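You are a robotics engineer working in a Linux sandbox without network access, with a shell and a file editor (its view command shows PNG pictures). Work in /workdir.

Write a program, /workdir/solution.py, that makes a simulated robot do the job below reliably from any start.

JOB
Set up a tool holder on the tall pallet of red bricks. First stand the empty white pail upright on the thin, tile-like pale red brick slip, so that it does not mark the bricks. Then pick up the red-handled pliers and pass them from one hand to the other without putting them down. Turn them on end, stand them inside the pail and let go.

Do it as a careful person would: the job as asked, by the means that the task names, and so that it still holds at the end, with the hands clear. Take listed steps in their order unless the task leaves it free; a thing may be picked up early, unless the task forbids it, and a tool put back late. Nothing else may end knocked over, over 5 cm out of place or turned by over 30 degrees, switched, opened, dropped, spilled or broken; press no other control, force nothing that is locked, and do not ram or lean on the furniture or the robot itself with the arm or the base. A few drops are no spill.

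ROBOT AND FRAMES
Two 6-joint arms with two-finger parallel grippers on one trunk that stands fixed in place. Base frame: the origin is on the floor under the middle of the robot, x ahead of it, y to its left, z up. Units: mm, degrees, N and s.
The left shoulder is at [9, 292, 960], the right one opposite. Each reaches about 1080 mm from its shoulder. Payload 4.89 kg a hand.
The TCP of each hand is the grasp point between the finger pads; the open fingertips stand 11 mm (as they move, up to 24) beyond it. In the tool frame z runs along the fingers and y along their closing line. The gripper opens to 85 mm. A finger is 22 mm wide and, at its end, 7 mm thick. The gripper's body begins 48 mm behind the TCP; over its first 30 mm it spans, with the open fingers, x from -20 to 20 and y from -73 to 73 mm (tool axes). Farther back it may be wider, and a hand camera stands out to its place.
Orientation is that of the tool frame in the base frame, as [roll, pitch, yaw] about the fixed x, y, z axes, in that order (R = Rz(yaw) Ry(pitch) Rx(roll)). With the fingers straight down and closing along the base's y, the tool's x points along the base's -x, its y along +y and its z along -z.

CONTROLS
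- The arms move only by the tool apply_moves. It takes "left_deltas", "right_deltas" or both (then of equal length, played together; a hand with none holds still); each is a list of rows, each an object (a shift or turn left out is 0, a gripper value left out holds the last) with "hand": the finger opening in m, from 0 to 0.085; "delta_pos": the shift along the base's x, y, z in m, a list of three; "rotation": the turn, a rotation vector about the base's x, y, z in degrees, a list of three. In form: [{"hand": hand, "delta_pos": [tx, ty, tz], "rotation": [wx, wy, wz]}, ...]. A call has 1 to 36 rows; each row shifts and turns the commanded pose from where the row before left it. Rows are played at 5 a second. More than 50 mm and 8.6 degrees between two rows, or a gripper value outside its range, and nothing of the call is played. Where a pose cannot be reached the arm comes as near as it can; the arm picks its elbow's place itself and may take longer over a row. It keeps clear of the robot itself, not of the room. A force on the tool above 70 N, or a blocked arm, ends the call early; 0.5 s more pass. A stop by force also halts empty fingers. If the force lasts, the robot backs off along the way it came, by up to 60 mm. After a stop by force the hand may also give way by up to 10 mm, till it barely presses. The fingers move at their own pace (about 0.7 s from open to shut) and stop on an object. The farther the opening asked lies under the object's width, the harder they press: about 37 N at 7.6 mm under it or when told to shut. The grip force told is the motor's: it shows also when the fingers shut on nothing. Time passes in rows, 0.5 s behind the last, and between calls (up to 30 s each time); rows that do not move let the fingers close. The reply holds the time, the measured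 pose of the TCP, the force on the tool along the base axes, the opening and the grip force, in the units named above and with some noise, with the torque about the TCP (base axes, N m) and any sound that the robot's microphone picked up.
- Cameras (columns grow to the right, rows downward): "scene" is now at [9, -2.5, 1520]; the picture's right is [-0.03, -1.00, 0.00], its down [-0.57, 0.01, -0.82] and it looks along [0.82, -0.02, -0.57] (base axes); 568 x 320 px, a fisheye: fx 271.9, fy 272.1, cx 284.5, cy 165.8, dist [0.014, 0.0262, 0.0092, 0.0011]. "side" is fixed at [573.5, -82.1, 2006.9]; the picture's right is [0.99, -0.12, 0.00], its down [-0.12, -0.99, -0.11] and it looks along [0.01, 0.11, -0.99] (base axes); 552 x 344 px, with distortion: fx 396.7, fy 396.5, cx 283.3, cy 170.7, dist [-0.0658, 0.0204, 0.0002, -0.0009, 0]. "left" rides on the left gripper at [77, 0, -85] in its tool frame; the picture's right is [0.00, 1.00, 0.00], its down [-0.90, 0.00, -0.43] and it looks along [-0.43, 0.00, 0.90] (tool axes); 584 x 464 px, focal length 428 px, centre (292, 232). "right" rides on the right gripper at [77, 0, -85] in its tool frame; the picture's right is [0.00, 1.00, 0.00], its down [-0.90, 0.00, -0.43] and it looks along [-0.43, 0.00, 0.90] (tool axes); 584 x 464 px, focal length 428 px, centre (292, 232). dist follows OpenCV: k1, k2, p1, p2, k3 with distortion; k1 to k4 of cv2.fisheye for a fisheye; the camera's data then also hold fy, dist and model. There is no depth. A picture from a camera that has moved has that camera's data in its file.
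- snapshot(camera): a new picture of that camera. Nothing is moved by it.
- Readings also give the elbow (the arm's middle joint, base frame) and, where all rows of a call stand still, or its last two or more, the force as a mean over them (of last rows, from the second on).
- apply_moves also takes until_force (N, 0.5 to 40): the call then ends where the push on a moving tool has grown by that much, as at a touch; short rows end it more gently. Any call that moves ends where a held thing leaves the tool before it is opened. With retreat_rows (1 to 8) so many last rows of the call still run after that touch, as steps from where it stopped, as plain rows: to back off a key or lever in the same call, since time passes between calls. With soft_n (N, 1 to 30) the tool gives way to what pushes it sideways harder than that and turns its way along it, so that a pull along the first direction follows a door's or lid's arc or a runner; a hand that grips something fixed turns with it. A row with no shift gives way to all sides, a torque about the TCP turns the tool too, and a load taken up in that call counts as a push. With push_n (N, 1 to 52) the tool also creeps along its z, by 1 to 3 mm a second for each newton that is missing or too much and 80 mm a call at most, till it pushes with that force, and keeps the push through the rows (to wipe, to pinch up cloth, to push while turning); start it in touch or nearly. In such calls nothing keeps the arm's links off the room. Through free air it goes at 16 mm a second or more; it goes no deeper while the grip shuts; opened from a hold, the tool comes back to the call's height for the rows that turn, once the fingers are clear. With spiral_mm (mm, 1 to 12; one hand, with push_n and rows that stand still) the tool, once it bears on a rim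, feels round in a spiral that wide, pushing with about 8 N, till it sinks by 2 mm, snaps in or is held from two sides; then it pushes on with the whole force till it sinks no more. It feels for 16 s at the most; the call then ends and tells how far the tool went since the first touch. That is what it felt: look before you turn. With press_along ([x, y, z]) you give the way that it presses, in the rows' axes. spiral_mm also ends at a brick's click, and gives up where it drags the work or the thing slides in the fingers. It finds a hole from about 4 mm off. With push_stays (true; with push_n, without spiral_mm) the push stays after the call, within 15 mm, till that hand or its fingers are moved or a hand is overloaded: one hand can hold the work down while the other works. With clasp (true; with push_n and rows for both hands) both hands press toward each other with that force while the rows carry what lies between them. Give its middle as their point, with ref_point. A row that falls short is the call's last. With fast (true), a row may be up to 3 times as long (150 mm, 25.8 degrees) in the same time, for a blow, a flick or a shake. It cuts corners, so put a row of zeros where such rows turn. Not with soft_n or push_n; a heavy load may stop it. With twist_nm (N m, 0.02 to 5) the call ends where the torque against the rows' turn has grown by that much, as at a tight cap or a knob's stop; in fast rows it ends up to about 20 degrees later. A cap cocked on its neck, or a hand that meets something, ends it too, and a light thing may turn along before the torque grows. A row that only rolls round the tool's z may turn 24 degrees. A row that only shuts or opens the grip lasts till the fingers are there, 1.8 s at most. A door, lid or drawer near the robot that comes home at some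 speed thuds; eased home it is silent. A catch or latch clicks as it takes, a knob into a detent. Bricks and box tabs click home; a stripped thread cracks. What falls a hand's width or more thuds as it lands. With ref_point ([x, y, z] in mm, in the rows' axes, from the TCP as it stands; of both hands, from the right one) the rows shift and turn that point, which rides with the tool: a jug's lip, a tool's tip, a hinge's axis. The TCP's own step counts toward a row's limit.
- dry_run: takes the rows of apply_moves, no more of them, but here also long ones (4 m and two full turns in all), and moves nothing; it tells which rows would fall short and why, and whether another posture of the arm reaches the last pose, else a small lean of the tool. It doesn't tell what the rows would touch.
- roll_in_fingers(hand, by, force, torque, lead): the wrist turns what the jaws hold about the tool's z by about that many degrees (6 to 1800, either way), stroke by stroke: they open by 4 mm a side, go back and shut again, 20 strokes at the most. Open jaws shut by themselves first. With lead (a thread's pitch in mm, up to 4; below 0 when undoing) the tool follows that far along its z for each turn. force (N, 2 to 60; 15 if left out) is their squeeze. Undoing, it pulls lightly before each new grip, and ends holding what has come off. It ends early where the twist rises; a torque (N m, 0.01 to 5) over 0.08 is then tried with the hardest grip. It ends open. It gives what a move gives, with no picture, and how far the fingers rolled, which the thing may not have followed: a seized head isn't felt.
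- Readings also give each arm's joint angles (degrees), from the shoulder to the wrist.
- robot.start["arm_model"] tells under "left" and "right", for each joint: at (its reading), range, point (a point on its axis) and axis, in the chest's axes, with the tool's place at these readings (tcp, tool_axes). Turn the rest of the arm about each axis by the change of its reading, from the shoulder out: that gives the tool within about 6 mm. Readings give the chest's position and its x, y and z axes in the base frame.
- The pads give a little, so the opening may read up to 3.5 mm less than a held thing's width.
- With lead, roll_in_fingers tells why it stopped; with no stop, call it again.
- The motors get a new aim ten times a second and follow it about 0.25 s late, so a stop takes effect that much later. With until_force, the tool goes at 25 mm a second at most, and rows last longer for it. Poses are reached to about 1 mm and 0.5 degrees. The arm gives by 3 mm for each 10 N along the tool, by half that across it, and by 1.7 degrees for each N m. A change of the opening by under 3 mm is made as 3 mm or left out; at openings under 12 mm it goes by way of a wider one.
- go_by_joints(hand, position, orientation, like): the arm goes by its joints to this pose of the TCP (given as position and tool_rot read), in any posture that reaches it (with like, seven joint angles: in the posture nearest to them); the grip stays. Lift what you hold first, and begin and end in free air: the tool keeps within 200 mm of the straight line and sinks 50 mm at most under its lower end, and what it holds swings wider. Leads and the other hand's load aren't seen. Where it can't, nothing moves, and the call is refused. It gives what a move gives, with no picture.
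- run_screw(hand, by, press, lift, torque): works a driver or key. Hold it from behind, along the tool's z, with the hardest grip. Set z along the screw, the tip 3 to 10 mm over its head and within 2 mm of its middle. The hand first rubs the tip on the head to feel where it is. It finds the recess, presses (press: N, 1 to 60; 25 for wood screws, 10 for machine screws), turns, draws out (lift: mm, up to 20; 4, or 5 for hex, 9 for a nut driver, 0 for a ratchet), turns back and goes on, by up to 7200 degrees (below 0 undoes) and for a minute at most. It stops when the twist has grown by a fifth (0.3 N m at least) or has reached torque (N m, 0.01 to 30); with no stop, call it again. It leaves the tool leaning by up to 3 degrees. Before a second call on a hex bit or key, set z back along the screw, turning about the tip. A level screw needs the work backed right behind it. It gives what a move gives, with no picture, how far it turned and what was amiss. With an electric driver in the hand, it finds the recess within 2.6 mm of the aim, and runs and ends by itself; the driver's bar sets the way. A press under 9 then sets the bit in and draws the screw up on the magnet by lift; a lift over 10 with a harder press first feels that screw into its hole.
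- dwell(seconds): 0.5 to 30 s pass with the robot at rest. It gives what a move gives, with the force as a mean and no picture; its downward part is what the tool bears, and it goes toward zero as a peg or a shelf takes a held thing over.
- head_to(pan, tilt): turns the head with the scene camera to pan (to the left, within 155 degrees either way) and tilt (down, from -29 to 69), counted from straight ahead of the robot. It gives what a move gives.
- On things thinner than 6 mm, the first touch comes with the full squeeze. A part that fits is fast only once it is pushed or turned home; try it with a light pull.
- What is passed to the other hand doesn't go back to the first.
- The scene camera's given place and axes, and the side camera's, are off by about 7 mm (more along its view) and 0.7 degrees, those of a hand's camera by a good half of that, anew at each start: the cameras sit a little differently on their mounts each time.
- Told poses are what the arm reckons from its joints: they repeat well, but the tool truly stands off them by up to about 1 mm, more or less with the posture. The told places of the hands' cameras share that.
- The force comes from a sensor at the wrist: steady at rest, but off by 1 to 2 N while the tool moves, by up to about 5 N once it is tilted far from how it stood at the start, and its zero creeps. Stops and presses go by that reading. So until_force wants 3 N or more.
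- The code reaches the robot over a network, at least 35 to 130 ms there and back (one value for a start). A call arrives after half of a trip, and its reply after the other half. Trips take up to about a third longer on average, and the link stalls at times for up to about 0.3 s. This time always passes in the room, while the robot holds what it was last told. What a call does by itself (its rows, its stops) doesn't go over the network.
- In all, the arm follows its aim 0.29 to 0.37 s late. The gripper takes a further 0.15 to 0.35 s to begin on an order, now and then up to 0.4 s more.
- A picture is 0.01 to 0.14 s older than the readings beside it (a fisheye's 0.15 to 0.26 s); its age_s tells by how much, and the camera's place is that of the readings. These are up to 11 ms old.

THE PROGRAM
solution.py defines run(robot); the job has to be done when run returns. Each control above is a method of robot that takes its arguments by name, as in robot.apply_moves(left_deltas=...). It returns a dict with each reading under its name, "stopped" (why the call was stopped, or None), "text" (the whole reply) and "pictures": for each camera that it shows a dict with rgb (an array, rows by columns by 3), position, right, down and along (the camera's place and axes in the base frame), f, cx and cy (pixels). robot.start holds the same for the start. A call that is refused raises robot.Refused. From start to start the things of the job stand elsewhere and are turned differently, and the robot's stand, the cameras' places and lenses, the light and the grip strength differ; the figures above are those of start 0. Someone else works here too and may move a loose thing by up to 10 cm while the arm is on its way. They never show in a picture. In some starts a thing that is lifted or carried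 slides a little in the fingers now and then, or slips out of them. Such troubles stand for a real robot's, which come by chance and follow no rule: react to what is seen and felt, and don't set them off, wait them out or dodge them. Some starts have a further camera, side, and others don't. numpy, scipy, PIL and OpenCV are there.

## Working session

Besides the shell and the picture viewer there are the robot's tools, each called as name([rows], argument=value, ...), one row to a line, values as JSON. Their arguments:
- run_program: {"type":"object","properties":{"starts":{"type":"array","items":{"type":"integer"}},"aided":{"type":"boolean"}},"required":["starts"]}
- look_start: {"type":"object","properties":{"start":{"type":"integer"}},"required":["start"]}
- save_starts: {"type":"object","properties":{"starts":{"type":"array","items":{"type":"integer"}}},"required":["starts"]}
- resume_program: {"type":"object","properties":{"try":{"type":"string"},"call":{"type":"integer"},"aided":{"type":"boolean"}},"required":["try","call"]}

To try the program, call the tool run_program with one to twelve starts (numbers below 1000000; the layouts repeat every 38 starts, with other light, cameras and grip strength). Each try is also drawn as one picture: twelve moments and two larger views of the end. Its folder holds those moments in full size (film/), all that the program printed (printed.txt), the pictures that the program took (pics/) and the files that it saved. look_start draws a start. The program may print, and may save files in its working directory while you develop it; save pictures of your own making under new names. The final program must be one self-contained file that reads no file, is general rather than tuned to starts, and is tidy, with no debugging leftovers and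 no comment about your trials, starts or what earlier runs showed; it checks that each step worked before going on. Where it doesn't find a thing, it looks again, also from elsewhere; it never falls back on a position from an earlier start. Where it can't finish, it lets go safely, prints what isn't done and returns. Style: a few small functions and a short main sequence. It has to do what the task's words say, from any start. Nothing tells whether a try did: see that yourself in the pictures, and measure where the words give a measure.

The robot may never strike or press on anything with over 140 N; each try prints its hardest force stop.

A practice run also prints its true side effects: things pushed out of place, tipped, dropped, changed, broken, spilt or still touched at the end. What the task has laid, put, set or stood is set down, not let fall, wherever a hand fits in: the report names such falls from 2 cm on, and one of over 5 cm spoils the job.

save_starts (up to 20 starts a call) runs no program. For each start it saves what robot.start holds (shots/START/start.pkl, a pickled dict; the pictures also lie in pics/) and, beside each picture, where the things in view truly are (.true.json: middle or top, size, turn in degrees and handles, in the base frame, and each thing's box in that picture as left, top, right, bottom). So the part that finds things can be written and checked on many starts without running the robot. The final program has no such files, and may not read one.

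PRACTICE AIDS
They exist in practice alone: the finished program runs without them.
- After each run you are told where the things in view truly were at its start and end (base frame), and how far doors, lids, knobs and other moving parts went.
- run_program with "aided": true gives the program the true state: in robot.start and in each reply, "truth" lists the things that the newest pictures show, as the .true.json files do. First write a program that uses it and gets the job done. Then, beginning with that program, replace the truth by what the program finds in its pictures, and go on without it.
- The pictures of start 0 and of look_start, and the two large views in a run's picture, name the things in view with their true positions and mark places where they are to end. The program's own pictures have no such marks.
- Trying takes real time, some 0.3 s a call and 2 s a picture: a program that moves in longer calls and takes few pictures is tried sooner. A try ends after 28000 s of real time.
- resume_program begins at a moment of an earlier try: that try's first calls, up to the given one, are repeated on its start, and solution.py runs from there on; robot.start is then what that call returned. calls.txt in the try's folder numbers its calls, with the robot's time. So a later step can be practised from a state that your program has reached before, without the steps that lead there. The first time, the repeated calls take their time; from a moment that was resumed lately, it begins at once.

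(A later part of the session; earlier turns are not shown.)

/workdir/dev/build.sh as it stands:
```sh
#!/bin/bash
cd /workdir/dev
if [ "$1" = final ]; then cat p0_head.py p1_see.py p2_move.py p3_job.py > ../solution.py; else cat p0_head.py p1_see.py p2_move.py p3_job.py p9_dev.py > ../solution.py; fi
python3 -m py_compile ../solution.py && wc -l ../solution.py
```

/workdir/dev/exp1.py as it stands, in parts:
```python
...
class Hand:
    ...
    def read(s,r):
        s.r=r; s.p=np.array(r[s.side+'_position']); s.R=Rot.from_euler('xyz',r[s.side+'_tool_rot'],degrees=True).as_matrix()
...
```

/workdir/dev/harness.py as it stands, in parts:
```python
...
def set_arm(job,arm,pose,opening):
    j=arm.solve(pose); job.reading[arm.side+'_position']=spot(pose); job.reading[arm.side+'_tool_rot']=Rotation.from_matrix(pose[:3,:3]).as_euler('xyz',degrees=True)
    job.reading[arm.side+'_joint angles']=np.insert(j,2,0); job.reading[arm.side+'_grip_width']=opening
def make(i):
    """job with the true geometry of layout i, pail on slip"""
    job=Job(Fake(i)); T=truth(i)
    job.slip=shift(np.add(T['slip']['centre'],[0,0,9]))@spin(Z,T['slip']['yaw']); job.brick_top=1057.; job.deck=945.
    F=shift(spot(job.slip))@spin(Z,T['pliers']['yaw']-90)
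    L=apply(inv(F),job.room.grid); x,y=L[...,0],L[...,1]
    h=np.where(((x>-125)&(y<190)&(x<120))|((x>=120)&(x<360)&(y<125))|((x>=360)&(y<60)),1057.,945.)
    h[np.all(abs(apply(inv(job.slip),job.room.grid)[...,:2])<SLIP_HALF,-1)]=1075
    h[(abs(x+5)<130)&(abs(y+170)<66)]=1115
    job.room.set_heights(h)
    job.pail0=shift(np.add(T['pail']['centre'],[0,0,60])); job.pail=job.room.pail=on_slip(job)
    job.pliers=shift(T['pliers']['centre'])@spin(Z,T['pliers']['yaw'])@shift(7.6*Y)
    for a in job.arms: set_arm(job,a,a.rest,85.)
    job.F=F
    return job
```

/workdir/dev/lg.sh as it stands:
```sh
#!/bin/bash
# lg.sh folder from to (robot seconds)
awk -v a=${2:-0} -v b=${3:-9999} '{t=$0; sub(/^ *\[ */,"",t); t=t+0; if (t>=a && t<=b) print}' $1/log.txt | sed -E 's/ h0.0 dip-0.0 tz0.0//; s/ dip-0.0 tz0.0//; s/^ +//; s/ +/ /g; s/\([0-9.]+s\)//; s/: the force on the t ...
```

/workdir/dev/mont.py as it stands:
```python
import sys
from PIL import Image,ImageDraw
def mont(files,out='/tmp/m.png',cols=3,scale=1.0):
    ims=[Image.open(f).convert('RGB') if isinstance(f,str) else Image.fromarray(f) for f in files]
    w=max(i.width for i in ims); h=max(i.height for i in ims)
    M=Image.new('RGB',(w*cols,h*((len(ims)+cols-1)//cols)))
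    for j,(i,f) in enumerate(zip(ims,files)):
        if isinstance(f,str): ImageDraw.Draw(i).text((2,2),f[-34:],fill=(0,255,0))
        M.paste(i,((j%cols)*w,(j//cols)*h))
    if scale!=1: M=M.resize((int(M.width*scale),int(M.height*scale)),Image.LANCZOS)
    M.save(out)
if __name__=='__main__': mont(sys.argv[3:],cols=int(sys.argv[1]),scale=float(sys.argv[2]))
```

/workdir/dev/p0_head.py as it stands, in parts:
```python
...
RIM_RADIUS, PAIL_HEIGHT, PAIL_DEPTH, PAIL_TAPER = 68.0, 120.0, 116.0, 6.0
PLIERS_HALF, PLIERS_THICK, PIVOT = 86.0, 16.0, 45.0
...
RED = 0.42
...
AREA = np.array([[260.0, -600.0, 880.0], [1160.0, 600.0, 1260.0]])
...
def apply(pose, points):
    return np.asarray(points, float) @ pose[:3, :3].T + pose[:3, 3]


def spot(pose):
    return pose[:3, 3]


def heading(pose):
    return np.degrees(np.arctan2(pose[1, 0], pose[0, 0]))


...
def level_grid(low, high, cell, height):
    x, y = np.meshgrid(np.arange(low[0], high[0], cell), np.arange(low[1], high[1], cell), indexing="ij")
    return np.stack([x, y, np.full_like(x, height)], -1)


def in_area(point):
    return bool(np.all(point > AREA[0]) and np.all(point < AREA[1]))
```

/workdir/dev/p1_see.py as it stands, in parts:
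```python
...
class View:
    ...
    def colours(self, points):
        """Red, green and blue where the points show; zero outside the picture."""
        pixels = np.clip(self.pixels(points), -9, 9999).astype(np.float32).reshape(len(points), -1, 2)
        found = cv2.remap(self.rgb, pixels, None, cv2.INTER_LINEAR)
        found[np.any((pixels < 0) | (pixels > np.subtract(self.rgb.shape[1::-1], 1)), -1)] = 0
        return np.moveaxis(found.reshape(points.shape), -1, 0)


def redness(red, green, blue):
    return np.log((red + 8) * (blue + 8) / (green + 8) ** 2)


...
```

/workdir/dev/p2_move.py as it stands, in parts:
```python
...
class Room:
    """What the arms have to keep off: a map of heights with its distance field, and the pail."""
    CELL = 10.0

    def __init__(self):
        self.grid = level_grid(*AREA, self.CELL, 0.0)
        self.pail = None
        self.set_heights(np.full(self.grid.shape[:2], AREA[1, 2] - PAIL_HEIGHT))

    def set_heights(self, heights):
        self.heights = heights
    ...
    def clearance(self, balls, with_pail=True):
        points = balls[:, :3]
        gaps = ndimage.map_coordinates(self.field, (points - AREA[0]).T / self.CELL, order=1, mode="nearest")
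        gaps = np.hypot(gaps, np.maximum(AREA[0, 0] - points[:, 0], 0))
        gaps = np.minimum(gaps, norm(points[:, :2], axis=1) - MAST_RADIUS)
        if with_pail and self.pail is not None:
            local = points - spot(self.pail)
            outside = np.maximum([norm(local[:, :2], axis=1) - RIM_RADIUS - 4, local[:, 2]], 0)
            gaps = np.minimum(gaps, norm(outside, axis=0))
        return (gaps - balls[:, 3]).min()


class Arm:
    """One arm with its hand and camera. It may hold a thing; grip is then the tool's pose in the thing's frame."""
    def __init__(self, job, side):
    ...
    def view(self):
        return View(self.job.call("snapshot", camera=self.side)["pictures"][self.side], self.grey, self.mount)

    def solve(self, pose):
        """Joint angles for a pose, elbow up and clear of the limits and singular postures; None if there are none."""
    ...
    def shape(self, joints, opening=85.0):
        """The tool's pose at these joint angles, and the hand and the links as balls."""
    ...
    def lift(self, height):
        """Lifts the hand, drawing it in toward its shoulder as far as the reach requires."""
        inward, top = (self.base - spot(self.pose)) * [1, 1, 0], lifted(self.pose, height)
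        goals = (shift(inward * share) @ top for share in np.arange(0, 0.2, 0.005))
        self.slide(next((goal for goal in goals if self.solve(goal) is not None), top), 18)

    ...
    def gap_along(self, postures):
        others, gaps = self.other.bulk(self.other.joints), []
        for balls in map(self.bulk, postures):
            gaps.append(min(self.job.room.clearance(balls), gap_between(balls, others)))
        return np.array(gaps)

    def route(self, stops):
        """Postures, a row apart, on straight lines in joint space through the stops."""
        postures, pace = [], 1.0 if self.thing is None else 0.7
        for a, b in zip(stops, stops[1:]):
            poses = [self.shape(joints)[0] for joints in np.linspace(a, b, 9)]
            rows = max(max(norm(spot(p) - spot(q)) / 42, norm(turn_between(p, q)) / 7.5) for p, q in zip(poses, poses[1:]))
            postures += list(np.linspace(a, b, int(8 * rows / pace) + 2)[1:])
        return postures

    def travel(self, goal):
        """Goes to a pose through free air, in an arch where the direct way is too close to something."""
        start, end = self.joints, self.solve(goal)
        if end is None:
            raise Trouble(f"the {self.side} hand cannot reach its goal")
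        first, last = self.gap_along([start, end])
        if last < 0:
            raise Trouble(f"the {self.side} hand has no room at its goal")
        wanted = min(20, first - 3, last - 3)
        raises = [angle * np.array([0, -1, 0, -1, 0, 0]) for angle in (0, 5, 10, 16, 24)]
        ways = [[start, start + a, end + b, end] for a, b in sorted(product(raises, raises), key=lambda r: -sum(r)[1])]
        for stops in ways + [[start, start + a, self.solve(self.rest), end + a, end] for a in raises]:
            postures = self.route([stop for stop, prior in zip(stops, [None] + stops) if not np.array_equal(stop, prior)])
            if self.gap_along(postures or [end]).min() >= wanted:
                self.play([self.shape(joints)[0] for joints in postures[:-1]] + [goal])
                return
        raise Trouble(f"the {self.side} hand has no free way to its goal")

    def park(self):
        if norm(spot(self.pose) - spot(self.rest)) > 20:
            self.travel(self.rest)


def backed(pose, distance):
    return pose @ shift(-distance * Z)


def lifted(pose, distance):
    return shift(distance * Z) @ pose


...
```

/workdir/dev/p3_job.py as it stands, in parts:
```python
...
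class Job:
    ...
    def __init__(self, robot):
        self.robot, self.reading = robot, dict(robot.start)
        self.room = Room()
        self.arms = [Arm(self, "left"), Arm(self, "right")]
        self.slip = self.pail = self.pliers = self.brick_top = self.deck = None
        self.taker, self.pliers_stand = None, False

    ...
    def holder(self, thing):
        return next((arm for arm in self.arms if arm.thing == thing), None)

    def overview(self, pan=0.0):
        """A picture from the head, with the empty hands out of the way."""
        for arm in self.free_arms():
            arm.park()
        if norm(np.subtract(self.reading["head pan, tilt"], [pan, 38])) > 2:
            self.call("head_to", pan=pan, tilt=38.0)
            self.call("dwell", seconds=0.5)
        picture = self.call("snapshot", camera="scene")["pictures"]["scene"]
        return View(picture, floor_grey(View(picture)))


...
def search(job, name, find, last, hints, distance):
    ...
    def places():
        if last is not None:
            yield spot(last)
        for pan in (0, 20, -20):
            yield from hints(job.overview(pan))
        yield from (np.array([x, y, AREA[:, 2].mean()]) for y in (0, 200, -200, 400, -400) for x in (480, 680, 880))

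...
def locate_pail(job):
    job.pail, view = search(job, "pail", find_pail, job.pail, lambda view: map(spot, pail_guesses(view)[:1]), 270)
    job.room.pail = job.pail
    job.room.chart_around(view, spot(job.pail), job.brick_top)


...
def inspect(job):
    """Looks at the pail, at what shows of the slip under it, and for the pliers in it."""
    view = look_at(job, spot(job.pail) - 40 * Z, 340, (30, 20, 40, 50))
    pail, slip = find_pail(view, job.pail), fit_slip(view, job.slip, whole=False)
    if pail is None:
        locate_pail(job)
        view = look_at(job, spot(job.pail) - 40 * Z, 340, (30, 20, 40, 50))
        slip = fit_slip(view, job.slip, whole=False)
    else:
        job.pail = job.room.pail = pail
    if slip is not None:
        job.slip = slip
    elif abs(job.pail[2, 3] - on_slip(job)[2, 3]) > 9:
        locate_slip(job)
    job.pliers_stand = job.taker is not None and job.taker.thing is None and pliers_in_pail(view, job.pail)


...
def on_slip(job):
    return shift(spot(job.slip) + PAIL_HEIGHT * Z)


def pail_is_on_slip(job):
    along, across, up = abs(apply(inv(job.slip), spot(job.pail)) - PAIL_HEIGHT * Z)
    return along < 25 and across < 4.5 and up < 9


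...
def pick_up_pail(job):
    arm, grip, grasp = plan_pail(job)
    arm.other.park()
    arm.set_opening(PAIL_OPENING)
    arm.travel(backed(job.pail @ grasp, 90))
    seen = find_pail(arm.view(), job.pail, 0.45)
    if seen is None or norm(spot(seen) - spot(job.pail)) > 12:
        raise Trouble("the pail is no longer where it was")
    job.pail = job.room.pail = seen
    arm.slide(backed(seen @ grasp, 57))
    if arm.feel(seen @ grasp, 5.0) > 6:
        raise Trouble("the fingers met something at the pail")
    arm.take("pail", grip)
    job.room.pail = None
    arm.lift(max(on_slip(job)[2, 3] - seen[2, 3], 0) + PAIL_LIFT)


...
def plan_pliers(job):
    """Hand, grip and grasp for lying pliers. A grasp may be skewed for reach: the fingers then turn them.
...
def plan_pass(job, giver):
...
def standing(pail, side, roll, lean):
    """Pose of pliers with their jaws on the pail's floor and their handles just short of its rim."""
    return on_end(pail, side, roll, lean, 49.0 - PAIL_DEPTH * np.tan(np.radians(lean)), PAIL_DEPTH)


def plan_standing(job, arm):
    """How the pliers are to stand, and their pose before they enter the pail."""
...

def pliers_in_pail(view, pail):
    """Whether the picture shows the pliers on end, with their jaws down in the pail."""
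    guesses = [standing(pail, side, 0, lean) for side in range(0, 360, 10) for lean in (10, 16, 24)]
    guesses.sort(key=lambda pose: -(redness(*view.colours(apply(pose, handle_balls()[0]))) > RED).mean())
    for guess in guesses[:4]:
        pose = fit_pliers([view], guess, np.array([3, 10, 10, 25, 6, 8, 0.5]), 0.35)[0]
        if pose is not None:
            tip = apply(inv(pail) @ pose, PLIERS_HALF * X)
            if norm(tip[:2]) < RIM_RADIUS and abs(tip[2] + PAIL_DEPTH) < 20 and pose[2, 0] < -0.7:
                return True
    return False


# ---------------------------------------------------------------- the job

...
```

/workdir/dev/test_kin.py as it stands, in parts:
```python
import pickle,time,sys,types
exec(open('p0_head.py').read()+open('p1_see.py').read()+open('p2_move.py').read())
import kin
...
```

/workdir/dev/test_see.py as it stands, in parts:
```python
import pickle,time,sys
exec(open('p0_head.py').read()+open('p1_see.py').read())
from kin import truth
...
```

```bash
cd /workdir/dev && cp p2_move.py p2_move.v2 && cp p3_job.py p3_job.v2 && python3 - <<'EOF'
import re
def sub(f,a,b,n=1):
    s=open(f).read(); assert s.count(a)>=1,(f,a); 
    if n: assert s.count(a)==n,(f,a,s.count(a))
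    open(f,'w').write(s.replace(a,b))
sub('p0_head.py','''    return bool(np.all(point > AREA[0]) and np.all(point < AREA[1]))''',
'''    return bool(np.all(point > AREA[0]) and np.all(point < AREA[1]) and norm(point[:2]) < AREA[1, 0])''')
sub('p2_move.py','''    def __init__(self):
        self.grid = level_grid(*AREA, self.CELL, 0.0)
        self.pail = None
''','''    def __init__(self, job):
        self.job, self.grid = job, level_grid(*AREA, self.CELL, 0.0)
''')
sub('p2_move.py','''        if with_pail and self.pail is not None:
            local = points - spot(self.pail)
''','''        if with_pail and self.job.pail is not None and not self.job.holder("pail"):
            local = points - spot(self.job.pail) - self.job.released() * (2 * PLIERS_HALF - PAIL_DEPTH) * Z
''')
sub('p2_move.py','''and the pail."""
    CELL''','''and the pail with its content."""
    CELL''')
sub('p2_move.py','''    def travel(self, goal):''','''    def raised(self, joints):
        """The posture and some above it: by a swing of the shoulder, or straight up."""
        swung = [joints - angle * np.array([0, 1, 0, 1, 0, 0]) for angle in (0, 5, 10, 16, 24)]
        straight = [self.solve(lifted(self.shape(joints)[0], height)) for height in (70, 140, 210)]
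        return swung + [posture for posture in straight if posture is not None]

    def travel(self, goal):''')
sub('p2_move.py','''        raises = [angle * np.array([0, -1, 0, -1, 0, 0]) for angle in (0, 5, 10, 16, 24)]
        ways = [[start, start + a, end + b, end] for a, b in sorted(product(raises, raises), key=lambda r: -sum(r)[1])]
        for stops in ways + [[start, start + a, self.solve(self.rest), end + a, end] for a in raises]:
            postures = self.route([stop for stop, prior in zip(stops, [None] + stops) if not np.array_equal(stop, prior)])
''','''        arches = sorted(product(self.raised(start), self.raised(end)), key=lambda arch: norm(np.subtract(arch, [start, end])))
        for between, (up, down) in product(([], [self.solve(self.rest)]), arches):
            postures = self.route([start, up, *between, down, end])
''')
sub('p2_move.py','''            postures += list(np.linspace(a, b, int(8 * rows / pace) + 2)[1:])''',
'''            postures += list(np.linspace(a, b, int(8 * rows / pace + 1.99))[1:])''')
sub('p3_job.py','self.room = Room()','self.room = Room(self)')
sub('p3_job.py','''    def overview(self''','''    def released(self):
        """Whether the pliers have been passed and have left the second hand again."""
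        return self.taker is not None and self.taker.thing != "pliers"

    def overview(self''')
sub('p3_job.py','''    job.room.pail = job.pail
''','')
sub('p3_job.py','''    job.room.pail = None
''','')
sub('p3_job.py','job.pail = job.room.pail = ','job.pail = ',0)
sub('p3_job.py','job.taker is not None and job.taker.thing is None and pliers_in_pail','job.released() and pliers_in_pail')
sub('p3_job.py','''np.array([x, y, AREA[:, 2].mean()]) for y in (0, 200, -200, 400, -400) for x in (480, 680, 880))''','''np.array([x, y, AREA[1, 2] - 50]) for y in (0, 280, -280) for x in (450, 650, 850))''')
sub('p3_job.py','across < 4.5','across < 7')
s=open('p3_job.py').read()
a=s.index('def pliers_in_pail'); b=s.index('# ---------------------------------------------------------------- the job')
s=s[:a]+'''def pliers_in_pail(view, pail):
    """Whether the red of the handles shows in the pail's mouth."""
    square = level_grid([-RIM_RADIUS] * 2, [RIM_RADIUS] * 2, 1.0, 0.0)
    red = ndimage.binary_opening(redness(*view.colours(apply(pail, square))) > RED, iterations=2)
    return np.sum(red & (norm(square, axis=-1) < RIM_RADIUS)) > 150


'''+s[b:]
open('p3_job.py','w').write(s)
sub('harness.py','job.pail=job.room.pail=on_slip(job)','job.pail=on_slip(job)')
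EOF
cat > t_way.py <<'EOF'
from harness import *
class Done(Exception): pass
def fake_play(self,poses,**o):
    self.n=len(poses); self.top=max(p[2,3] for p in poses); set_arm(self.job,self,poses[-1],self.opening)
Arm.play=fake_play
for i in range(38):
    job=make(i); giver,grip,grasp=plan_pliers(job); o=f'{i} {giver.side} '
    try:
        t=time.time()
        giver.travel(backed(lifted(job.pliers@grasp,15),70))
        giver.grip=grip; giver.thing='pliers'; set_arm(job,giver,job.pliers@grasp,50); giver.lift(45)
        P,g=plan_pass(job,giver); taker=giver.other
        giver.travel(P@grip); o+=f'pass {spot(P)} h{heading(P):.0f} n{giver.n} top{giver.top:.0f} '
        taker.travel(backed(P@g,70)); set_arm(job,taker,P@g,55); taker.thing='pliers'; taker.grip=g; giver.thing=None; job.taker=taker
        set_arm(job,giver,backed(giver.pose,60),80); giver.park()
        w,e=plan_standing(job,taker); t1=time.time(); taker.travel(e@g); o+=f'{w} n{taker.n} top{taker.top:.0f} {time.time()-t1:.1f}s'
        set_arm(job,taker,backed(standing(job.pail,*w)@g,55),85); taker.thing=None; o+=f' gap{taker.gap_along([taker.joints])}'
        taker.park()
    except Trouble as e: o+=f' !!! {e}'
    print(o)
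EOF
python3 t_way.py
```

```text
0 left pass [ 860. -120. 1137.] h90 n5 top1151 (180, 0, 14) n38 top1464 0.3s gap[23.6]
1 left pass [ 860.  -80. 1107.] h90 n4 top1126 (180, 0, 14) n38 top1459 0.2s gap[23.6]
2 left pass [ 820. -200. 1107.] h90 n3 top1122 (180, 0, 14) n41 top1461 0.4s gap[23.6]
3 left pass [ 860.  -80. 1137.] h90 n4 top1151 (180, 0, 14) n36 top1439 0.1s gap[23.6]
4 left pass [ 820. -200. 1137.] h90 n5 top1151 (180, 0, 14) n38 top1447 0.3s gap[23.6]
5 left pass [ 860. -160. 1107.] h90 n4 top1123 (180, 0, 14) n38 top1459 0.3s gap[23.6]
6 left pass [ 820. -160. 1137.] h90 n5 top1151 (180, 0, 14) n38 top1454 0.3s gap[23.6]
7 left pass [ 860. -120. 1137.] h90 n5 top1149 (180, 0, 14) n38 top1470 0.2s gap[23.6]
8 left pass [ 860. -160. 1107.] h90 n3 top1122 (180, 0, 14) n35 top1430 0.1s gap[23.6]
9 left pass [ 860. -160. 1107.] h90 n4 top1122 (180, 0, 14) n38 top1456 0.3s gap[23.6]
10 left pass [ 780. -120. 1227.] h90 n18 top1355 (180, 0, 14) n30 top1418 0.1s gap[23.6]
11 left pass [ 860. -120. 1137.] h90 n4 top1149 (180, 0, 14) n36 top1436 0.1s gap[23.6]
12 left pass [ 860. -120. 1137.] h90 n5 top1151 (180, 0, 14) n38 top1463 0.3s gap[23.6]
13 left pass [ 860. -120. 1107.] h90 n3 top1122 (180, 0, 14) n38 top1462 0.3s gap[23.6]
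14 left pass [ 860.  -40. 1137.] h90 n5 top1151 (180, 0, 14) n38 top1481 0.2s gap[23.6]
15 left  !!! the left hand has no free way to its goal
16 left pass [ 860. -120. 1137.] h90 n5 top1151 (180, 0, 14) n38 top1467 0.2s gap[23.6]
17 left pass [ 820. -120. 1137.] h90 n5 top1153 (180, 0, 14) n38 top1454 0.3s gap[23.6]
18 left pass [ 860. -160. 1107.] h90 n4 top1122 (180, 0, 14) n38 top1455 0.3s gap[23.6]
19 left pass [ 860. -120. 1107.] h90 n3 top1122 (180, 0, 14) n38 top1464 0.3s gap[23.6]
20 left pass [ 860. -120. 1137.] h90 n5 top1151 (180, 0, 14) n38 top1471 0.2s gap[23.6]
21 left pass [ 860.  -40. 1137.] h90 n4 top1151 (180, 0, 14) n38 top1481 0.2s gap[23.6]
22 left pass [ 780. -120. 1227.] h90 n15 top1300 (165, 0, 14) n27 top1447 0.1s gap[23.6]
23 left pass [ 820. -200. 1137.] h90 n5 top1151 (180, 0, 14) n38 top1450 0.3s gap[23.6]
24 left pass [ 860.  -80. 1107.] h90 n5 top1128 (180, 0, 14) n38 top1454 0.3s gap[23.6]
25 left pass [ 820.  -80. 1137.] h90 n6 top1153 (195, 0, 14) n39 top1467 0.3s gap[23.6]
26 left pass [ 860. -120. 1137.] h90 n4 top1149 (180, 0, 14) n38 top1465 0.3s gap[23.6]
27 left pass [ 900.    0. 1107.] h90 n3 top1122 (180, 0, 14) n38 top1489 0.2s gap[23.6]
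28 left pass [ 780. -120. 1227.] h90 n15 top1244 (165, 0, 14) n28 top1418 0.1s gap[23.6]
29 left pass [ 900.  -80. 1107.] h90 n4 top1123 (180, 0, 14) n39 top1446 0.2s gap[23.6]
30 left pass [ 820.  -40. 1137.] h90 n4 top1153 (180, 0, 14) n40 top1503 0.4s gap[23.6]
31 left pass [ 820. -200. 1137.] h90 n5 top1149 (180, 0, 14) n38 top1449 0.3s gap[23.6]
32 left pass [ 860.  -80. 1107.] h90 n5 top1127 (180, 0, 14) n41 top1464 0.3s gap[23.6]
33 left pass [ 860. -120. 1107.] h90 n4 top1124 (180, 0, 14) n38 top1458 0.3s gap[23.6]
34 left pass [ 820. -160. 1137.] h90 n4 top1151 (180, 0, 14) n38 top1451 0.3s gap[23.6]
35 left pass [ 860. -120. 1107.] h90 n5 top1122 (180, 0, 14) n41 top1464 0.3s gap[23.6]
36 left pass [ 700. -280. 1227.] h90 n19 top1300 (195, 0, 14) n36 top1445 0.1s gap[23.6]
37 left pass [ 900.    0. 1107.] h90 n3 top1122 (180, 0, 14) n38 top1488 0.2s gap[23.6]
```

```bash
cd /workdir/dev && cat > t15.py <<'EOF'
from harness import *
job=make(15); giver,grip,grasp=plan_pliers(job)
print(spot(job.pliers),spot(job.pail))
g=backed(lifted(job.pliers@grasp,15),70); print(giver.gap_along([giver.joints,giver.solve(g)]))
giver.grip=grip; giver.thing='pliers'; set_arm(job,giver,lifted(job.pliers@grasp,45),50)
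P,g=plan_pass(job,giver); print(spot(P),heading(P),P[2,0]); s,e=giver.joints,giver.solve(P@grip); print(s,e); print(giver.gap_along([s]+giver.route([s,e])))
EOF
python3 t15.py
```

```text
[ 872.4   54.3 1065. ] [ 674.  -80. 1195.]
[89.8 87.3]
[ 740. -240. 1177.] 90.0 -0.17364817766693033
[  5.4  51.1  28.7  88.4  50.8 103.5] [ 25.4  55.1  20.2 102.3  46.2 126.5]
[41.  46.1 51.3 55.8 49.3 30.2 13.5  1.6 -2.2  1.   7.9 18.6 25.3]
```

```bash
cd /workdir/dev && cat > ed.py <<'EOF'
def sub(f,a,b,n=1):
    s=open(f).read(); assert s.count(a)>=1,(f,a); 
    if n: assert s.count(a)==n,(f,a,s.count(a))
    open(f,'w').write(s.replace(a,b))
def between(f,a,b,new):
    s=open(f).read(); i=s.index(a); j=s.index(b,i+1) if b else len(s)
    open(f,'w').write(s[:i]+new+s[j:])
EOF
python3 - <<'EOF'
from ed import *
sub('p2_move.py','''        wanted = min(20, first - 3, last - 3)
''','')
sub('p2_move.py','''        for between, (up, down) in product(([], [self.solve(self.rest)]), arches):''','''        for between, margin, (up, down) in product(([], [self.solve(self.rest)]), (20, 10), arches):''')
sub('p2_move.py','''>= wanted:''','''>= min(margin, first - 3, last - 3):''')
EOF
python3 t_way.py | grep -E "^(15|10) "; cd ..; dev/build.sh
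```

```text
10 left pass [ 780. -120. 1227.] h90 n18 top1355 (180, 0, 14) n30 top1418 0.1s gap[23.6]
15 left pass [ 740. -240. 1177.] h90 n19 top1314 (195, 0, 14) n41 top1498 0.4s gap[23.6]
1196 ../solution.py
```

run_program(starts=[2014,2053,3016,3055,3094,3133,3172,3211,3250,3289,3328,3367], aided=true)

```text
start 2014: the program ran to its end; ended at 136 s after 77 calls; force stops 0; side effects: none; picture: runs/008_start2014/film.png
truly, at the start (base frame, mm): gravel pail middle [436.0, 104.0, 1005.0], turned 176.0 degrees; brick slip middle [655.0, -113.0, 1066.0], turned 153.0 degrees; pliers middle [871.0, 6.0, 1065.0], turned 91.0 degrees; gravel pail top [436.0, 104.0, 949.0], turned 176.0 degrees; facing brick middle [653.0, -283.0, 1085.0], turned -177.0 degrees; facing brick middle [649.0, -156.0, 1001.0], turned -179.0 degrees; facing brick middle [651.0, -90.0, 1001.0], turned -179.0 degrees; facing brick middle [652.0, -222.0, 1001.0], turned -179.0 degrees; facing brick middle [646.0, -24.0, 1000.0], turned -179.0 degrees; facing brick middle [650.0, -288.0, 1001.0], turned -179.0 degrees; facing brick middle [648.0, 42.0, 1000.0], turned -179.0 degrees
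truly, at the end (base frame, mm): gravel pail middle [651.0, -116.0, 1135.0], turned 127.0 degrees; brick slip middle [655.0, -113.0, 1066.0], turned 153.0 degrees; pliers middle [607.0, -103.0, 1163.0], turned -14.0 degrees; gravel pail top [651.0, -116.0, 1079.0], turned 127.0 degrees; facing brick middle [653.0, -283.0, 1085.0], turned -177.0 degrees; facing brick middle [652.0, -354.0, 1000.0], turned -179.0 degrees; facing brick middle [656.0, -420.0, 1001.0], turned -179.0 degrees; facing brick middle [654.0, -486.0, 1001.0], turned -179.0 degrees; facing brick middle [650.0, -288.0, 1001.0], turned -179.0 degrees
Trouble: the pail is no longer where it was.
The pliers stand in the pail on the slip.

start 2053: the program ran to its end; ended at 118 s after 67 calls; force stops 0; side effects: none; picture: runs/008_start2053/film.png
truly, at the start (base frame, mm): gravel pail middle [634.0, 154.0, 1005.0], turned 4.0 degrees; brick slip middle [635.0, -117.0, 1066.0], turned 155.0 degrees; pliers middle [846.0, 11.0, 1065.0], turned 93.0 degrees; gravel pail top [634.0, 154.0, 949.0], turned 4.0 degrees; facing brick middle [639.0, -287.0, 1085.0], turned -175.0 degrees; facing brick middle [629.0, -94.0, 1001.0], turned -177.0 degrees; facing brick middle [622.0, -28.0, 1000.0], turned -177.0 degrees; facing brick middle [630.0, -160.0, 1001.0], turned -177.0 degrees; facing brick middle [622.0, 38.0, 1000.0], turned -177.0 degrees; facing brick middle [635.0, -226.0, 1001.0], turned -177.0 degrees; facing brick middle [636.0, -292.0, 1001.0], turned -177.0 degrees
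truly, at the end (base frame, mm): gravel pail middle [634.0, -117.0, 1135.0], turned -29.0 degrees; brick slip middle [635.0, -117.0, 1066.0], turned 155.0 degrees; pliers middle [591.0, -102.0, 1163.0], turned -19.0 degrees; gravel pail top [634.0, -117.0, 1079.0], turned -29.0 degrees; facing brick middle [639.0, -287.0, 1085.0], turned -175.0 degrees; facing brick middle [640.0, -357.0, 1000.0], turned -177.0 degrees; facing brick middle [647.0, -424.0, 1001.0], turned -177.0 degrees; facing brick middle [636.0, -292.0, 1001.0], turned -177.0 degrees; facing brick middle [647.0, -489.0, 1001.0], turned -177.0 degrees
The pliers stand in the pail on the slip.

start 3016: the program ran to its end; ended at 118 s after 66 calls; force stops 0; side effects: none; picture: runs/008_start3016/film.png
truly, at the start (base frame, mm): gravel pail middle [673.0, 240.0, 1005.0], turned 2.0 degrees; brick slip middle [680.0, -50.0, 1066.0], turned 155.0 degrees; pliers middle [890.0, 80.0, 1065.0], turned 94.0 degrees; gravel pail top [673.0, 240.0, 949.0], turned 2.0 degrees; facing brick middle [666.0, 105.0, 1000.0], turned -176.0 degrees; facing brick middle [666.0, 38.0, 1000.0], turned -176.0 degrees; facing brick middle [686.0, -220.0, 1085.0], turned -175.0 degrees
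truly, at the end (base frame, mm): gravel pail middle [683.0, -45.0, 1135.0], turned -20.0 degrees; brick slip middle [680.0, -50.0, 1066.0], turned 155.0 degrees; pliers middle [638.0, -35.0, 1163.0], turned -5.0 degrees; gravel pail top [683.0, -46.0, 1079.0], turned -20.0 degrees; facing brick middle [686.0, -220.0, 1085.0], turned -175.0 degrees
The pliers stand in the pail on the slip.

start 3055: the program ran to its end; ended at 120 s after 67 calls; force stops 0; side effects: none; picture: runs/008_start3055/film.png
truly, at the start (base frame, mm): gravel pail middle [440.0, 118.0, 1005.0], turned 89.0 degrees; brick slip middle [674.0, -80.0, 1066.0], turned 157.0 degrees; pliers middle [880.0, 55.0, 1065.0], turned 95.0 degrees; gravel pail top [440.0, 118.0, 949.0], turned 89.0 degrees; facing brick middle [655.0, 75.0, 1000.0], turned -175.0 degrees; facing brick middle [684.0, -249.0, 1085.0], turned -173.0 degrees; facing brick middle [658.0, 8.0, 1000.0], turned -175.0 degrees; facing brick middle [670.0, -123.0, 1001.0], turned -175.0 degrees; facing brick middle [667.0, -57.0, 1001.0], turned -175.0 degrees
truly, at the end (base frame, mm): gravel pail middle [672.0, -79.0, 1135.0], turned 47.0 degrees; brick slip middle [674.0, -80.0, 1066.0], turned 157.0 degrees; pliers middle [628.0, -64.0, 1163.0], turned -19.0 degrees; gravel pail top [672.0, -79.0, 1079.0], turned 47.0 degrees; facing brick middle [684.0, -249.0, 1085.0], turned -173.0 degrees
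The pliers stand in the pail on the slip.

start 3094: the program ran to its end; ended at 120 s after 67 calls; force stops 0; side effects: none; picture: runs/008_start3094/film.png
truly, at the start (base frame, mm): gravel pail middle [490.0, 181.0, 1005.0], turned -104.0 degrees; brick slip middle [659.0, -100.0, 1066.0], turned 151.0 degrees; pliers middle [877.0, 15.0, 1065.0], turned 90.0 degrees; gravel pail top [490.0, 181.0, 949.0], turned -104.0 degrees; facing brick middle [653.0, -270.0, 1085.0], turned -179.0 degrees; facing brick middle [651.0, -143.0, 1001.0], turned 180.0 degrees; facing brick middle [654.0, -77.0, 1001.0], turned 179.0 degrees; facing brick middle [653.0, -209.0, 1001.0], turned 180.0 degrees; facing brick middle [651.0, -11.0, 1000.0], turned 180.0 degrees; facing brick middle [650.0, -275.0, 1001.0], turned 179.0 degrees; facing brick middle [655.0, 56.0, 1000.0], turned 180.0 degrees; facing brick middle [650.0, -340.0, 1000.0], turned 180.0 degrees
truly, at the end (base frame, mm): gravel pail middle [660.0, -102.0, 1135.0], turned -150.0 degrees; brick slip middle [659.0, -100.0, 1066.0], turned 151.0 degrees; pliers middle [615.0, -93.0, 1163.0], turned -6.0 degrees; gravel pail top [660.0, -102.0, 1079.0], turned -150.0 degrees; facing brick middle [653.0, -270.0, 1085.0], turned -179.0 degrees; facing brick middle [652.0, -407.0, 1001.0], turned 179.0 degrees; facing brick middle [650.0, -340.0, 1000.0], turned 180.0 degrees; facing brick middle [649.0, -472.0, 1001.0], turned 180.0 degrees; facing brick middle [650.0, -275.0, 1001.0], turned 179.0 degrees; facing brick middle [651.0, -539.0, 1001.0], turned 179.0 degrees
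The pliers stand in the pail on the slip.

start 3133: the program ran to its end; ended at 156 s after 85 calls; force stops 0; side effects: none; picture: runs/008_start3133/film.png
truly, at the start (base frame, mm): gravel pail middle [609.0, 147.0, 1005.0], turned -70.0 degrees; brick slip middle [623.0, -130.0, 1066.0], turned 156.0 degrees; pliers middle [832.0, 1.0, 1065.0], turned 94.0 degrees; gravel pail top [609.0, 147.0, 949.0], turned -70.0 degrees; facing brick middle [630.0, -300.0, 1085.0], turned -174.0 degrees; facing brick middle [617.0, -107.0, 1001.0], turned -176.0 degrees; facing brick middle [619.0, -173.0, 1001.0], turned -176.0 degrees; facing brick middle [609.0, -42.0, 1000.0], turned -176.0 degrees; facing brick middle [625.0, -239.0, 1001.0], turned -176.0 degrees; facing brick middle [607.0, 25.0, 1000.0], turned -176.0 degrees; facing brick middle [628.0, -306.0, 1001.0], turned -176.0 degrees
truly, at the end (base frame, mm): gravel pail middle [627.0, -127.0, 1135.0], turned -109.0 degrees; brick slip middle [623.0, -130.0, 1066.0], turned 156.0 degrees; pliers middle [584.0, -114.0, 1163.0], turned -13.0 degrees; gravel pail top [627.0, -127.0, 1079.0], turned -109.0 degrees; facing brick middle [630.0, -300.0, 1085.0], turned -174.0 degrees; facing brick middle [633.0, -370.0, 1000.0], turned -176.0 degrees; facing brick middle [641.0, -437.0, 1001.0], turned -176.0 degrees; facing brick middle [628.0, -306.0, 1001.0], turned -176.0 degrees; facing brick middle [642.0, -502.0, 1001.0], turned -176.0 degrees; facing brick middle [625.0, -239.0, 1001.0], turned -176.0 degrees
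Trouble: stopped in row 3 (left hand): the held thing left the tool.
The pliers stand in the pail on the slip.

start 3172: the program ran to its end; ended at 121 s after 68 calls; force stops 0; side effects: none; picture: runs/008_start3172/film.png
truly, at the start (base frame, mm): gravel pail middle [447.0, 128.0, 1005.0], turned -116.0 degrees; brick slip middle [639.0, -150.0, 1066.0], turned 148.0 degrees; pliers middle [864.0, -48.0, 1065.0], turned 86.0 degrees; gravel pail top [447.0, 128.0, 949.0], turned -116.0 degrees; facing brick middle [623.0, -319.0, 1085.0], turned 178.0 degrees; facing brick middle [629.0, -192.0, 1001.0], turned 176.0 degrees; facing brick middle [636.0, -127.0, 1001.0], turned 176.0 degrees; facing brick middle [637.0, -61.0, 1000.0], turned 176.0 degrees; facing brick middle [627.0, -258.0, 1001.0], turned 176.0 degrees; facing brick middle [645.0, 5.0, 1000.0], turned 177.0 degrees; facing brick middle [620.0, -325.0, 1001.0], turned 176.0 degrees
truly, at the end (base frame, mm): gravel pail middle [639.0, -151.0, 1135.0], turned -162.0 degrees; brick slip middle [639.0, -150.0, 1066.0], turned 148.0 degrees; pliers middle [600.0, -131.0, 1162.0], turned -37.0 degrees; gravel pail top [639.0, -151.0, 1079.0], turned -162.0 degrees; facing brick middle [623.0, -319.0, 1085.0], turned 178.0 degrees; facing brick middle [616.0, -390.0, 1000.0], turned 176.0 degrees; facing brick middle [615.0, -456.0, 1001.0], turned 176.0 degrees; facing brick middle [620.0, -325.0, 1001.0], turned 176.0 degrees; facing brick middle [607.0, -521.0, 1001.0], turned 176.0 degrees; facing brick middle [627.0, -258.0, 1001.0], turned 176.0 degrees; facing brick middle [606.0, -588.0, 1001.0], turned 176.0 degrees
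The pliers stand in the pail on the slip.

start 3211: the program ran to its end; ended at 123 s after 68 calls; force stops 0; side effects: none; picture: runs/008_start3211/film.png
truly, at the start (base frame, mm): gravel pail middle [475.0, 44.0, 1005.0], turned 83.0 degrees; brick slip middle [676.0, -150.0, 1066.0], turned 147.0 degrees; pliers middle [902.0, -51.0, 1065.0], turned 86.0 degrees; gravel pail top [475.0, 44.0, 949.0], turned 83.0 degrees; facing brick middle [658.0, -319.0, 1085.0], turned 177.0 degrees; facing brick middle [665.0, -192.0, 1001.0], turned 176.0 degrees; facing brick middle [674.0, -126.0, 1001.0], turned 175.0 degrees; facing brick middle [675.0, -61.0, 1000.0], turned 176.0 degrees; facing brick middle [662.0, -258.0, 1001.0], turned 176.0 degrees; facing brick middle [654.0, -324.0, 1001.0], turned 175.0 degrees; facing brick middle [684.0, 5.0, 1000.0], turned 176.0 degrees
truly, at the end (base frame, mm): gravel pail middle [675.0, -151.0, 1135.0], turned 49.0 degrees; brick slip middle [676.0, -150.0, 1066.0], turned 147.0 degrees; pliers middle [631.0, -138.0, 1163.0], turned -15.0 degrees; gravel pail top [675.0, -151.0, 1079.0], turned 49.0 degrees; facing brick middle [658.0, -319.0, 1085.0], turned 177.0 degrees; facing brick middle [650.0, -389.0, 1000.0], turned 175.0 degrees; facing brick middle [648.0, -456.0, 1001.0], turned 175.0 degrees; facing brick middle [654.0, -324.0, 1001.0], turned 175.0 degrees; facing brick middle [639.0, -521.0, 1001.0], turned 175.0 degrees
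The pliers stand in the pail on the slip.

start 3250: the program ran to its end; ended at 117 s after 67 calls; force stops 0; side effects: none; picture: runs/008_start3250/film.png
truly, at the start (base frame, mm): gravel pail middle [455.0, 22.0, 1005.0], turned 90.0 degrees; brick slip middle [675.0, -102.0, 1066.0], turned 154.0 degrees; pliers middle [887.0, 24.0, 1065.0], turned 93.0 degrees; gravel pail top [455.0, 22.0, 949.0], turned 90.0 degrees; facing brick middle [664.0, 53.0, 1000.0], turned -177.0 degrees; facing brick middle [678.0, -272.0, 1085.0], turned -176.0 degrees; facing brick middle [663.0, -13.0, 1000.0], turned -177.0 degrees; facing brick middle [670.0, -145.0, 1001.0], turned -177.0 degrees; facing brick middle [675.0, -211.0, 1001.0], turned -177.0 degrees
truly, at the end (base frame, mm): gravel pail middle [675.0, -100.0, 1135.0], turned 59.0 degrees; brick slip middle [675.0, -102.0, 1066.0], turned 154.0 degrees; pliers middle [630.0, -91.0, 1163.0], turned -15.0 degrees; gravel pail top [675.0, -100.0, 1079.0], turned 59.0 degrees; facing brick middle [678.0, -272.0, 1085.0], turned -176.0 degrees; facing brick middle [678.0, -343.0, 1000.0], turned -178.0 degrees; facing brick middle [684.0, -409.0, 1001.0], turned -178.0 degrees
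The pliers stand in the pail on the slip.

start 3289: the program ran to its end; ended at 114 s after 65 calls; force stops 0; side effects: none; picture: runs/008_start3289/film.png
truly, at the start (base frame, mm): gravel pail middle [684.0, 241.0, 1005.0], turned 42.0 degrees; brick slip middle [699.0, -73.0, 1066.0], turned 157.0 degrees; pliers middle [905.0, 62.0, 1065.0], turned 95.0 degrees; gravel pail top [684.0, 241.0, 949.0], turned 42.0 degrees; facing brick middle [710.0, -243.0, 1085.0], turned -173.0 degrees; facing brick middle [696.0, -117.0, 1001.0], turned -175.0 degrees; facing brick middle [693.0, -51.0, 1001.0], turned -175.0 degrees; facing brick middle [704.0, -182.0, 1001.0], turned -175.0 degrees; facing brick middle [683.0, 14.0, 1000.0], turned -175.0 degrees
truly, at the end (base frame, mm): gravel pail middle [700.0, -72.0, 1135.0], turned -4.0 degrees; brick slip middle [699.0, -73.0, 1066.0], turned 157.0 degrees; pliers middle [654.0, -65.0, 1163.0], turned -6.0 degrees; gravel pail top [700.0, -72.0, 1079.0], turned -4.0 degrees; facing brick middle [710.0, -243.0, 1085.0], turned -173.0 degrees
The pliers stand in the pail on the slip.

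start 3328: the program ran to its end; ended at 124 s after 67 calls; force stops 0; side effects: none; picture: runs/008_start3328/film.png
truly, at the start (base frame, mm): gravel pail middle [587.0, 9.0, 1005.0], turned 178.0 degrees; brick slip middle [764.0, -233.0, 1066.0], turned -170.0 degrees; pliers middle [863.0, -7.0, 1065.0], turned 128.0 degrees; gravel pail top [587.0, 9.0, 949.0], turned 178.0 degrees; facing brick middle [664.0, -114.0, 1000.0], turned -142.0 degrees; facing brick middle [703.0, -168.0, 1000.0], turned -142.0 degrees; facing brick middle [746.0, -217.0, 1001.0], turned -142.0 degrees
truly, at the end (base frame, mm): gravel pail middle [760.0, -233.0, 1135.0], turned 143.0 degrees; brick slip middle [764.0, -233.0, 1066.0], turned -170.0 degrees; pliers middle [715.0, -223.0, 1163.0], turned -16.0 degrees; gravel pail top [760.0, -233.0, 1079.0], turned 143.0 degrees
The pliers stand in the pail on the slip.

start 3367: the program ran to its end; ended at 126 s after 68 calls; force stops 0; side effects: none; picture: runs/008_start3367/film.png
truly, at the start (base frame, mm): gravel pail middle [439.0, 11.0, 1005.0], turned -120.0 degrees; brick slip middle [645.0, -189.0, 1066.0], turned 151.0 degrees; pliers middle [864.0, -76.0, 1065.0], turned 89.0 degrees; gravel pail top [439.0, 11.0, 949.0], turned -120.0 degrees; facing brick middle [638.0, -359.0, 1085.0], turned -179.0 degrees; facing brick middle [637.0, -232.0, 1001.0], turned 179.0 degrees; facing brick middle [641.0, -166.0, 1001.0], turned 179.0 degrees; facing brick middle [638.0, -298.0, 1001.0], turned 179.0 degrees; facing brick middle [638.0, -100.0, 1000.0], turned 179.0 degrees; facing brick middle [635.0, -364.0, 1001.0], turned 179.0 degrees; facing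 brick middle [643.0, -33.0, 1000.0], turned 179.0 degrees; facing brick middle [635.0, -429.0, 1000.0], turned 179.0 degrees; facing brick middle [637.0, -496.0, 1001.0], turned 179.0 degrees
truly, at the end (base frame, mm): gravel pail middle [645.0, -190.0, 1135.0], turned -166.0 degrees; brick slip middle [645.0, -189.0, 1066.0], turned 151.0 degrees; pliers middle [604.0, -179.0, 1162.0], turned -32.0 degrees; gravel pail top [645.0, -191.0, 1079.0], turned -166.0 degrees; facing brick middle [638.0, -359.0, 1085.0], turned -179.0 degrees; facing brick middle [635.0, -429.0, 1000.0], turned 179.0 degrees; facing brick middle [635.0, -364.0, 1001.0], turned 179.0 degrees; facing brick middle [637.0, -496.0, 1001.0], turned 179.0 degrees; facing brick middle [638.0, -298.0, 1001.0], turned 179.0 degrees; facing brick middle [633.0, -561.0, 1001.0], turned 179.0 degrees
The pliers stand in the pail on the slip.
```

```bash
cd /workdir; dev/lg.sh runs/008_start2014 18 60 160; echo; dev/lg.sh runs/008_start3133 50 105 170; python3 dev/mont.py 4 0.5 $(for d in runs/008_*; do ls $d/pics/*.png | tail -1; done)
```

```text
[ 18.2 #12] find_pail [ 435.9 103.9 1064.5] | err [-0.1 -0.1 -0.5] ty 176.0 tilt 0 
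[ 18.2 #12] > pick_up_pail
[ 18.2 #12] plan_pail right [ -0. -65.2 -28. ] z[0.0, 0.1, -0.99] x[-1.0, 0.0, 0.0] 
[ 24.9 #14] right 1 0.04 p [380.4, -399.6, 1329.6] w 40.0 F [0.3, -0.5, -0.7] 
[ 28.6 #16] find_pail [ 464.7 112.3 1065.7] | err [-0.3 -0.7 0.7] ty 176.0 tilt 0 
[ 28.6 #16] !! TROUBLE in pick_up_pail the pail is no longer where it was
[ 28.6 #16] > clear_hands
[ 35.0 #19] > look_again
[ 35.0 #19] > inspect
[ 36.9 #21] find_pail [ 465.3 113.7 1064.5] | err [ 0.3 0.7 -0.5] ty 176.0 tilt 0 
[ 36.9 #21] fit_slip [ 652.8 -112.5 1072.1] h152.2 | err [-2.2 0.5 -2.9] ty 153.0 tilt 0 
[ 36.9 #21] > pick_up_pail
[ 36.9 #21] plan_pail right [-56.5 -32.6 -28. ] z[0.09, 0.05, -0.99] x[0.5, -0.87, 0.0] 
[ 39.8 #23] right 1 0.04 p [379.9, -398.7, 1329.8] w 40.0 F [0.3, -0.3, -0.6] 
[ 43.8 #25] find_pail [ 464.4 113.5 1067.1] | err [-0.6 0.5 2.1] ty 176.0 tilt 0 
[ 48.1 #27] right 12 p [408.4, 80.0, 1039.4] w 40.0 F [0.4, -0.9, -0.1] 
[ 49.5 #28] right 1 0.0 p [408.2, 79.8, 1039.1] w 3.5 F [0.6, -0.5, 0.0] 
[ 52.1 #29] > set_down_pail
[ 54.6 #31] fit_slip [ 656.3 -111.8 1072.1] h153.7 | err [ 1.3 1.2 -2.9] ty 153.0 tilt 0 
[ 57.2 #32] right 11 p [589.9, -95.5, 1168.6] w 3.5 F [-0.1, -0.4, 0.9] stopped in row 10 (right hand) TOUCH
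[ 58.7 #33] right 1 0.04 p [589.9, -95.5, 1168.6] w 40.0 F [0.3, -0.7, 0.3] 

[ 50.8 #28] find_pail [ 626.8 -124. 1197.4] | err [-0.2 3. 2.4] ty -109.0 tilt 0 
[ 50.8 #28] fit_slip [ 624. -125.8 1073.5] h156.3 | err [ 1. 4.2 -1.5] ty 156.0 tilt 0 
[ 50.8 #28] > pick_up_pliers
[ 50.8 #28] > locate_pliers
[ 58.0 #32] find_pliers [ 820.9 3.8 1067.5] h93.8 dip0.0 tz0.0 | err [-3.5 3.3 2.5] ty 94.0 tilt 1 
[ 58.0 #32] plan_pliers left [ 0.3 0. 16.5] z[-0.64, 0.0, -0.77] x[-0.77, 0.0, 0.64] 
[ 64.5 #34] left 1 0.08 p [380.4, 398.9, 1329.7] w 80.2 F [-0.4, -0.4, -0.4] 
[ 68.3 #36] fit_pliers [ 824.1 2.1 1065.8] h94.2 dip-0.1 tz0.1 | err [-0.3 1.7 0.8] ty 94.0 tilt 1 misfit 0.44 
[ 72.0 #38] left 7 p [824.2, 2.5, 1073.4] w 80.2 F [0.4, -0.5, 3.4] stopped in row 7 (left hand) TOUCH
[ 74.9 #40] left 1 0.0 p [824.1, 2.4, 1080.5] w 49.6 F [0.1, 0.1, 2.4] 
[ 76.2 #41] left 3 p [824.0, 3.2, 1125.2] w 38.8 F [-0.2, 0.0, 1.7] stopped in row 3 (left hand): the held thing left the tool; the commanded pose is now the measured one
[ 76.2 #41] !! TROUBLE in pick_up_pliers stopped in row 3 (left hand): the held thing left the tool
[ 76.2 #41] > clear_hands
[ 82.9 #44] > look_again
[ 82.9 #44] > inspect
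[ 85.4 #46] find_pail [ 627.3 -123.7 1197. ] | err [0.3 3.3 2. ] ty -109.0 tilt 0 
[ 85.4 #46] fit_slip [ 624.1 -125.5 1073.5] h156.4 | err [ 1.1 4.5 -1.5] ty 156.0 tilt 0 
[ 85.4 #46] > pick_up_pliers
[ 85.4 #46] > locate_pliers
[ 90.0 #48] left 1 0.085 p [380.5, 399.9, 1329.9] w 85.3 F [-0.2, -0.3, 0.2] 
[ 94.9 #50] find_pliers [ 823.1 2.4 1066.3] h93.7 | err [-1.3 1. 1.3] ty 94.0 tilt 1 
[ 94.9 #50] plan_pliers left [ 0.3 0. 16.5] z[-0.64, 0.0, -0.77] x[-0.77, 0.0, 0.64] 
[ 97.5 #51] left 1 0.08 p [763.1, 23.1, 1226.0] w 79.9 F [0.3, 0.5, -0.7] 
```

View /tmp/m.png

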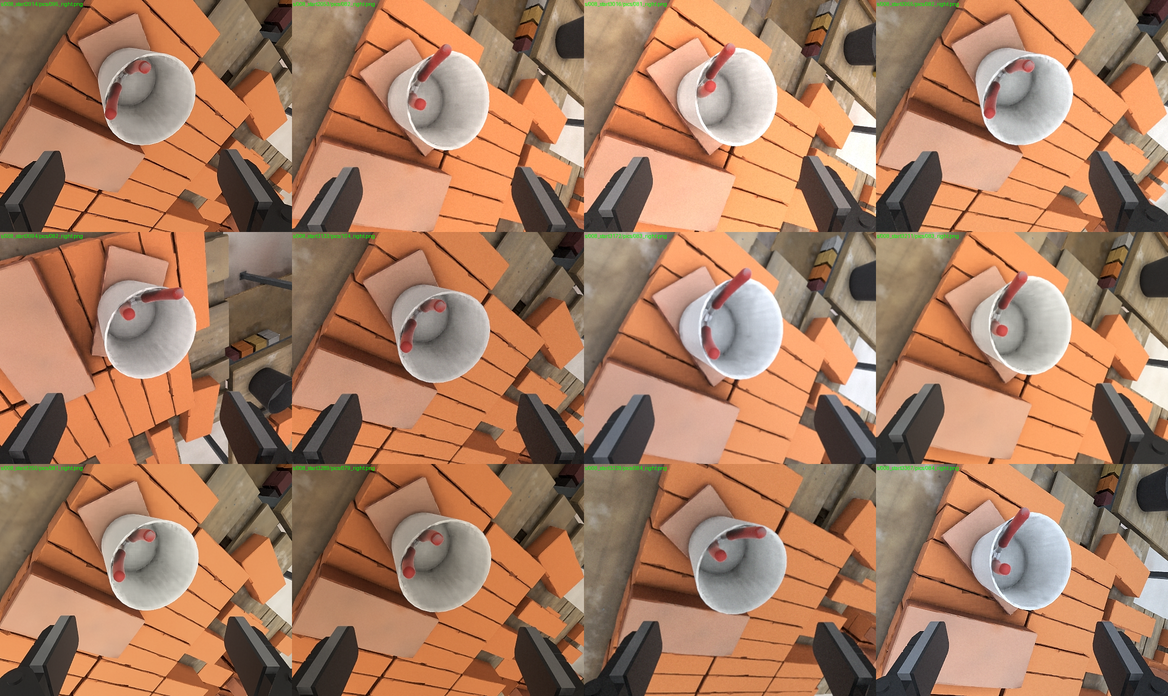

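```bash
cd /workdir && dev/build.sh final && cp solution.py dev/final_v1.py && python3 -c "print([ (38*(110+k)+24+k, (38*(110+k)+24+k)%38) for k in range(12)])"
```

```text
1126 ../solution.py
[(4204, 24), (4243, 25), (4282, 26), (4321, 27), (4360, 28), (4399, 29), (4438, 30), (4477, 31), (4516, 32), (4555, 33), (4594, 34), (4633, 35)]
```

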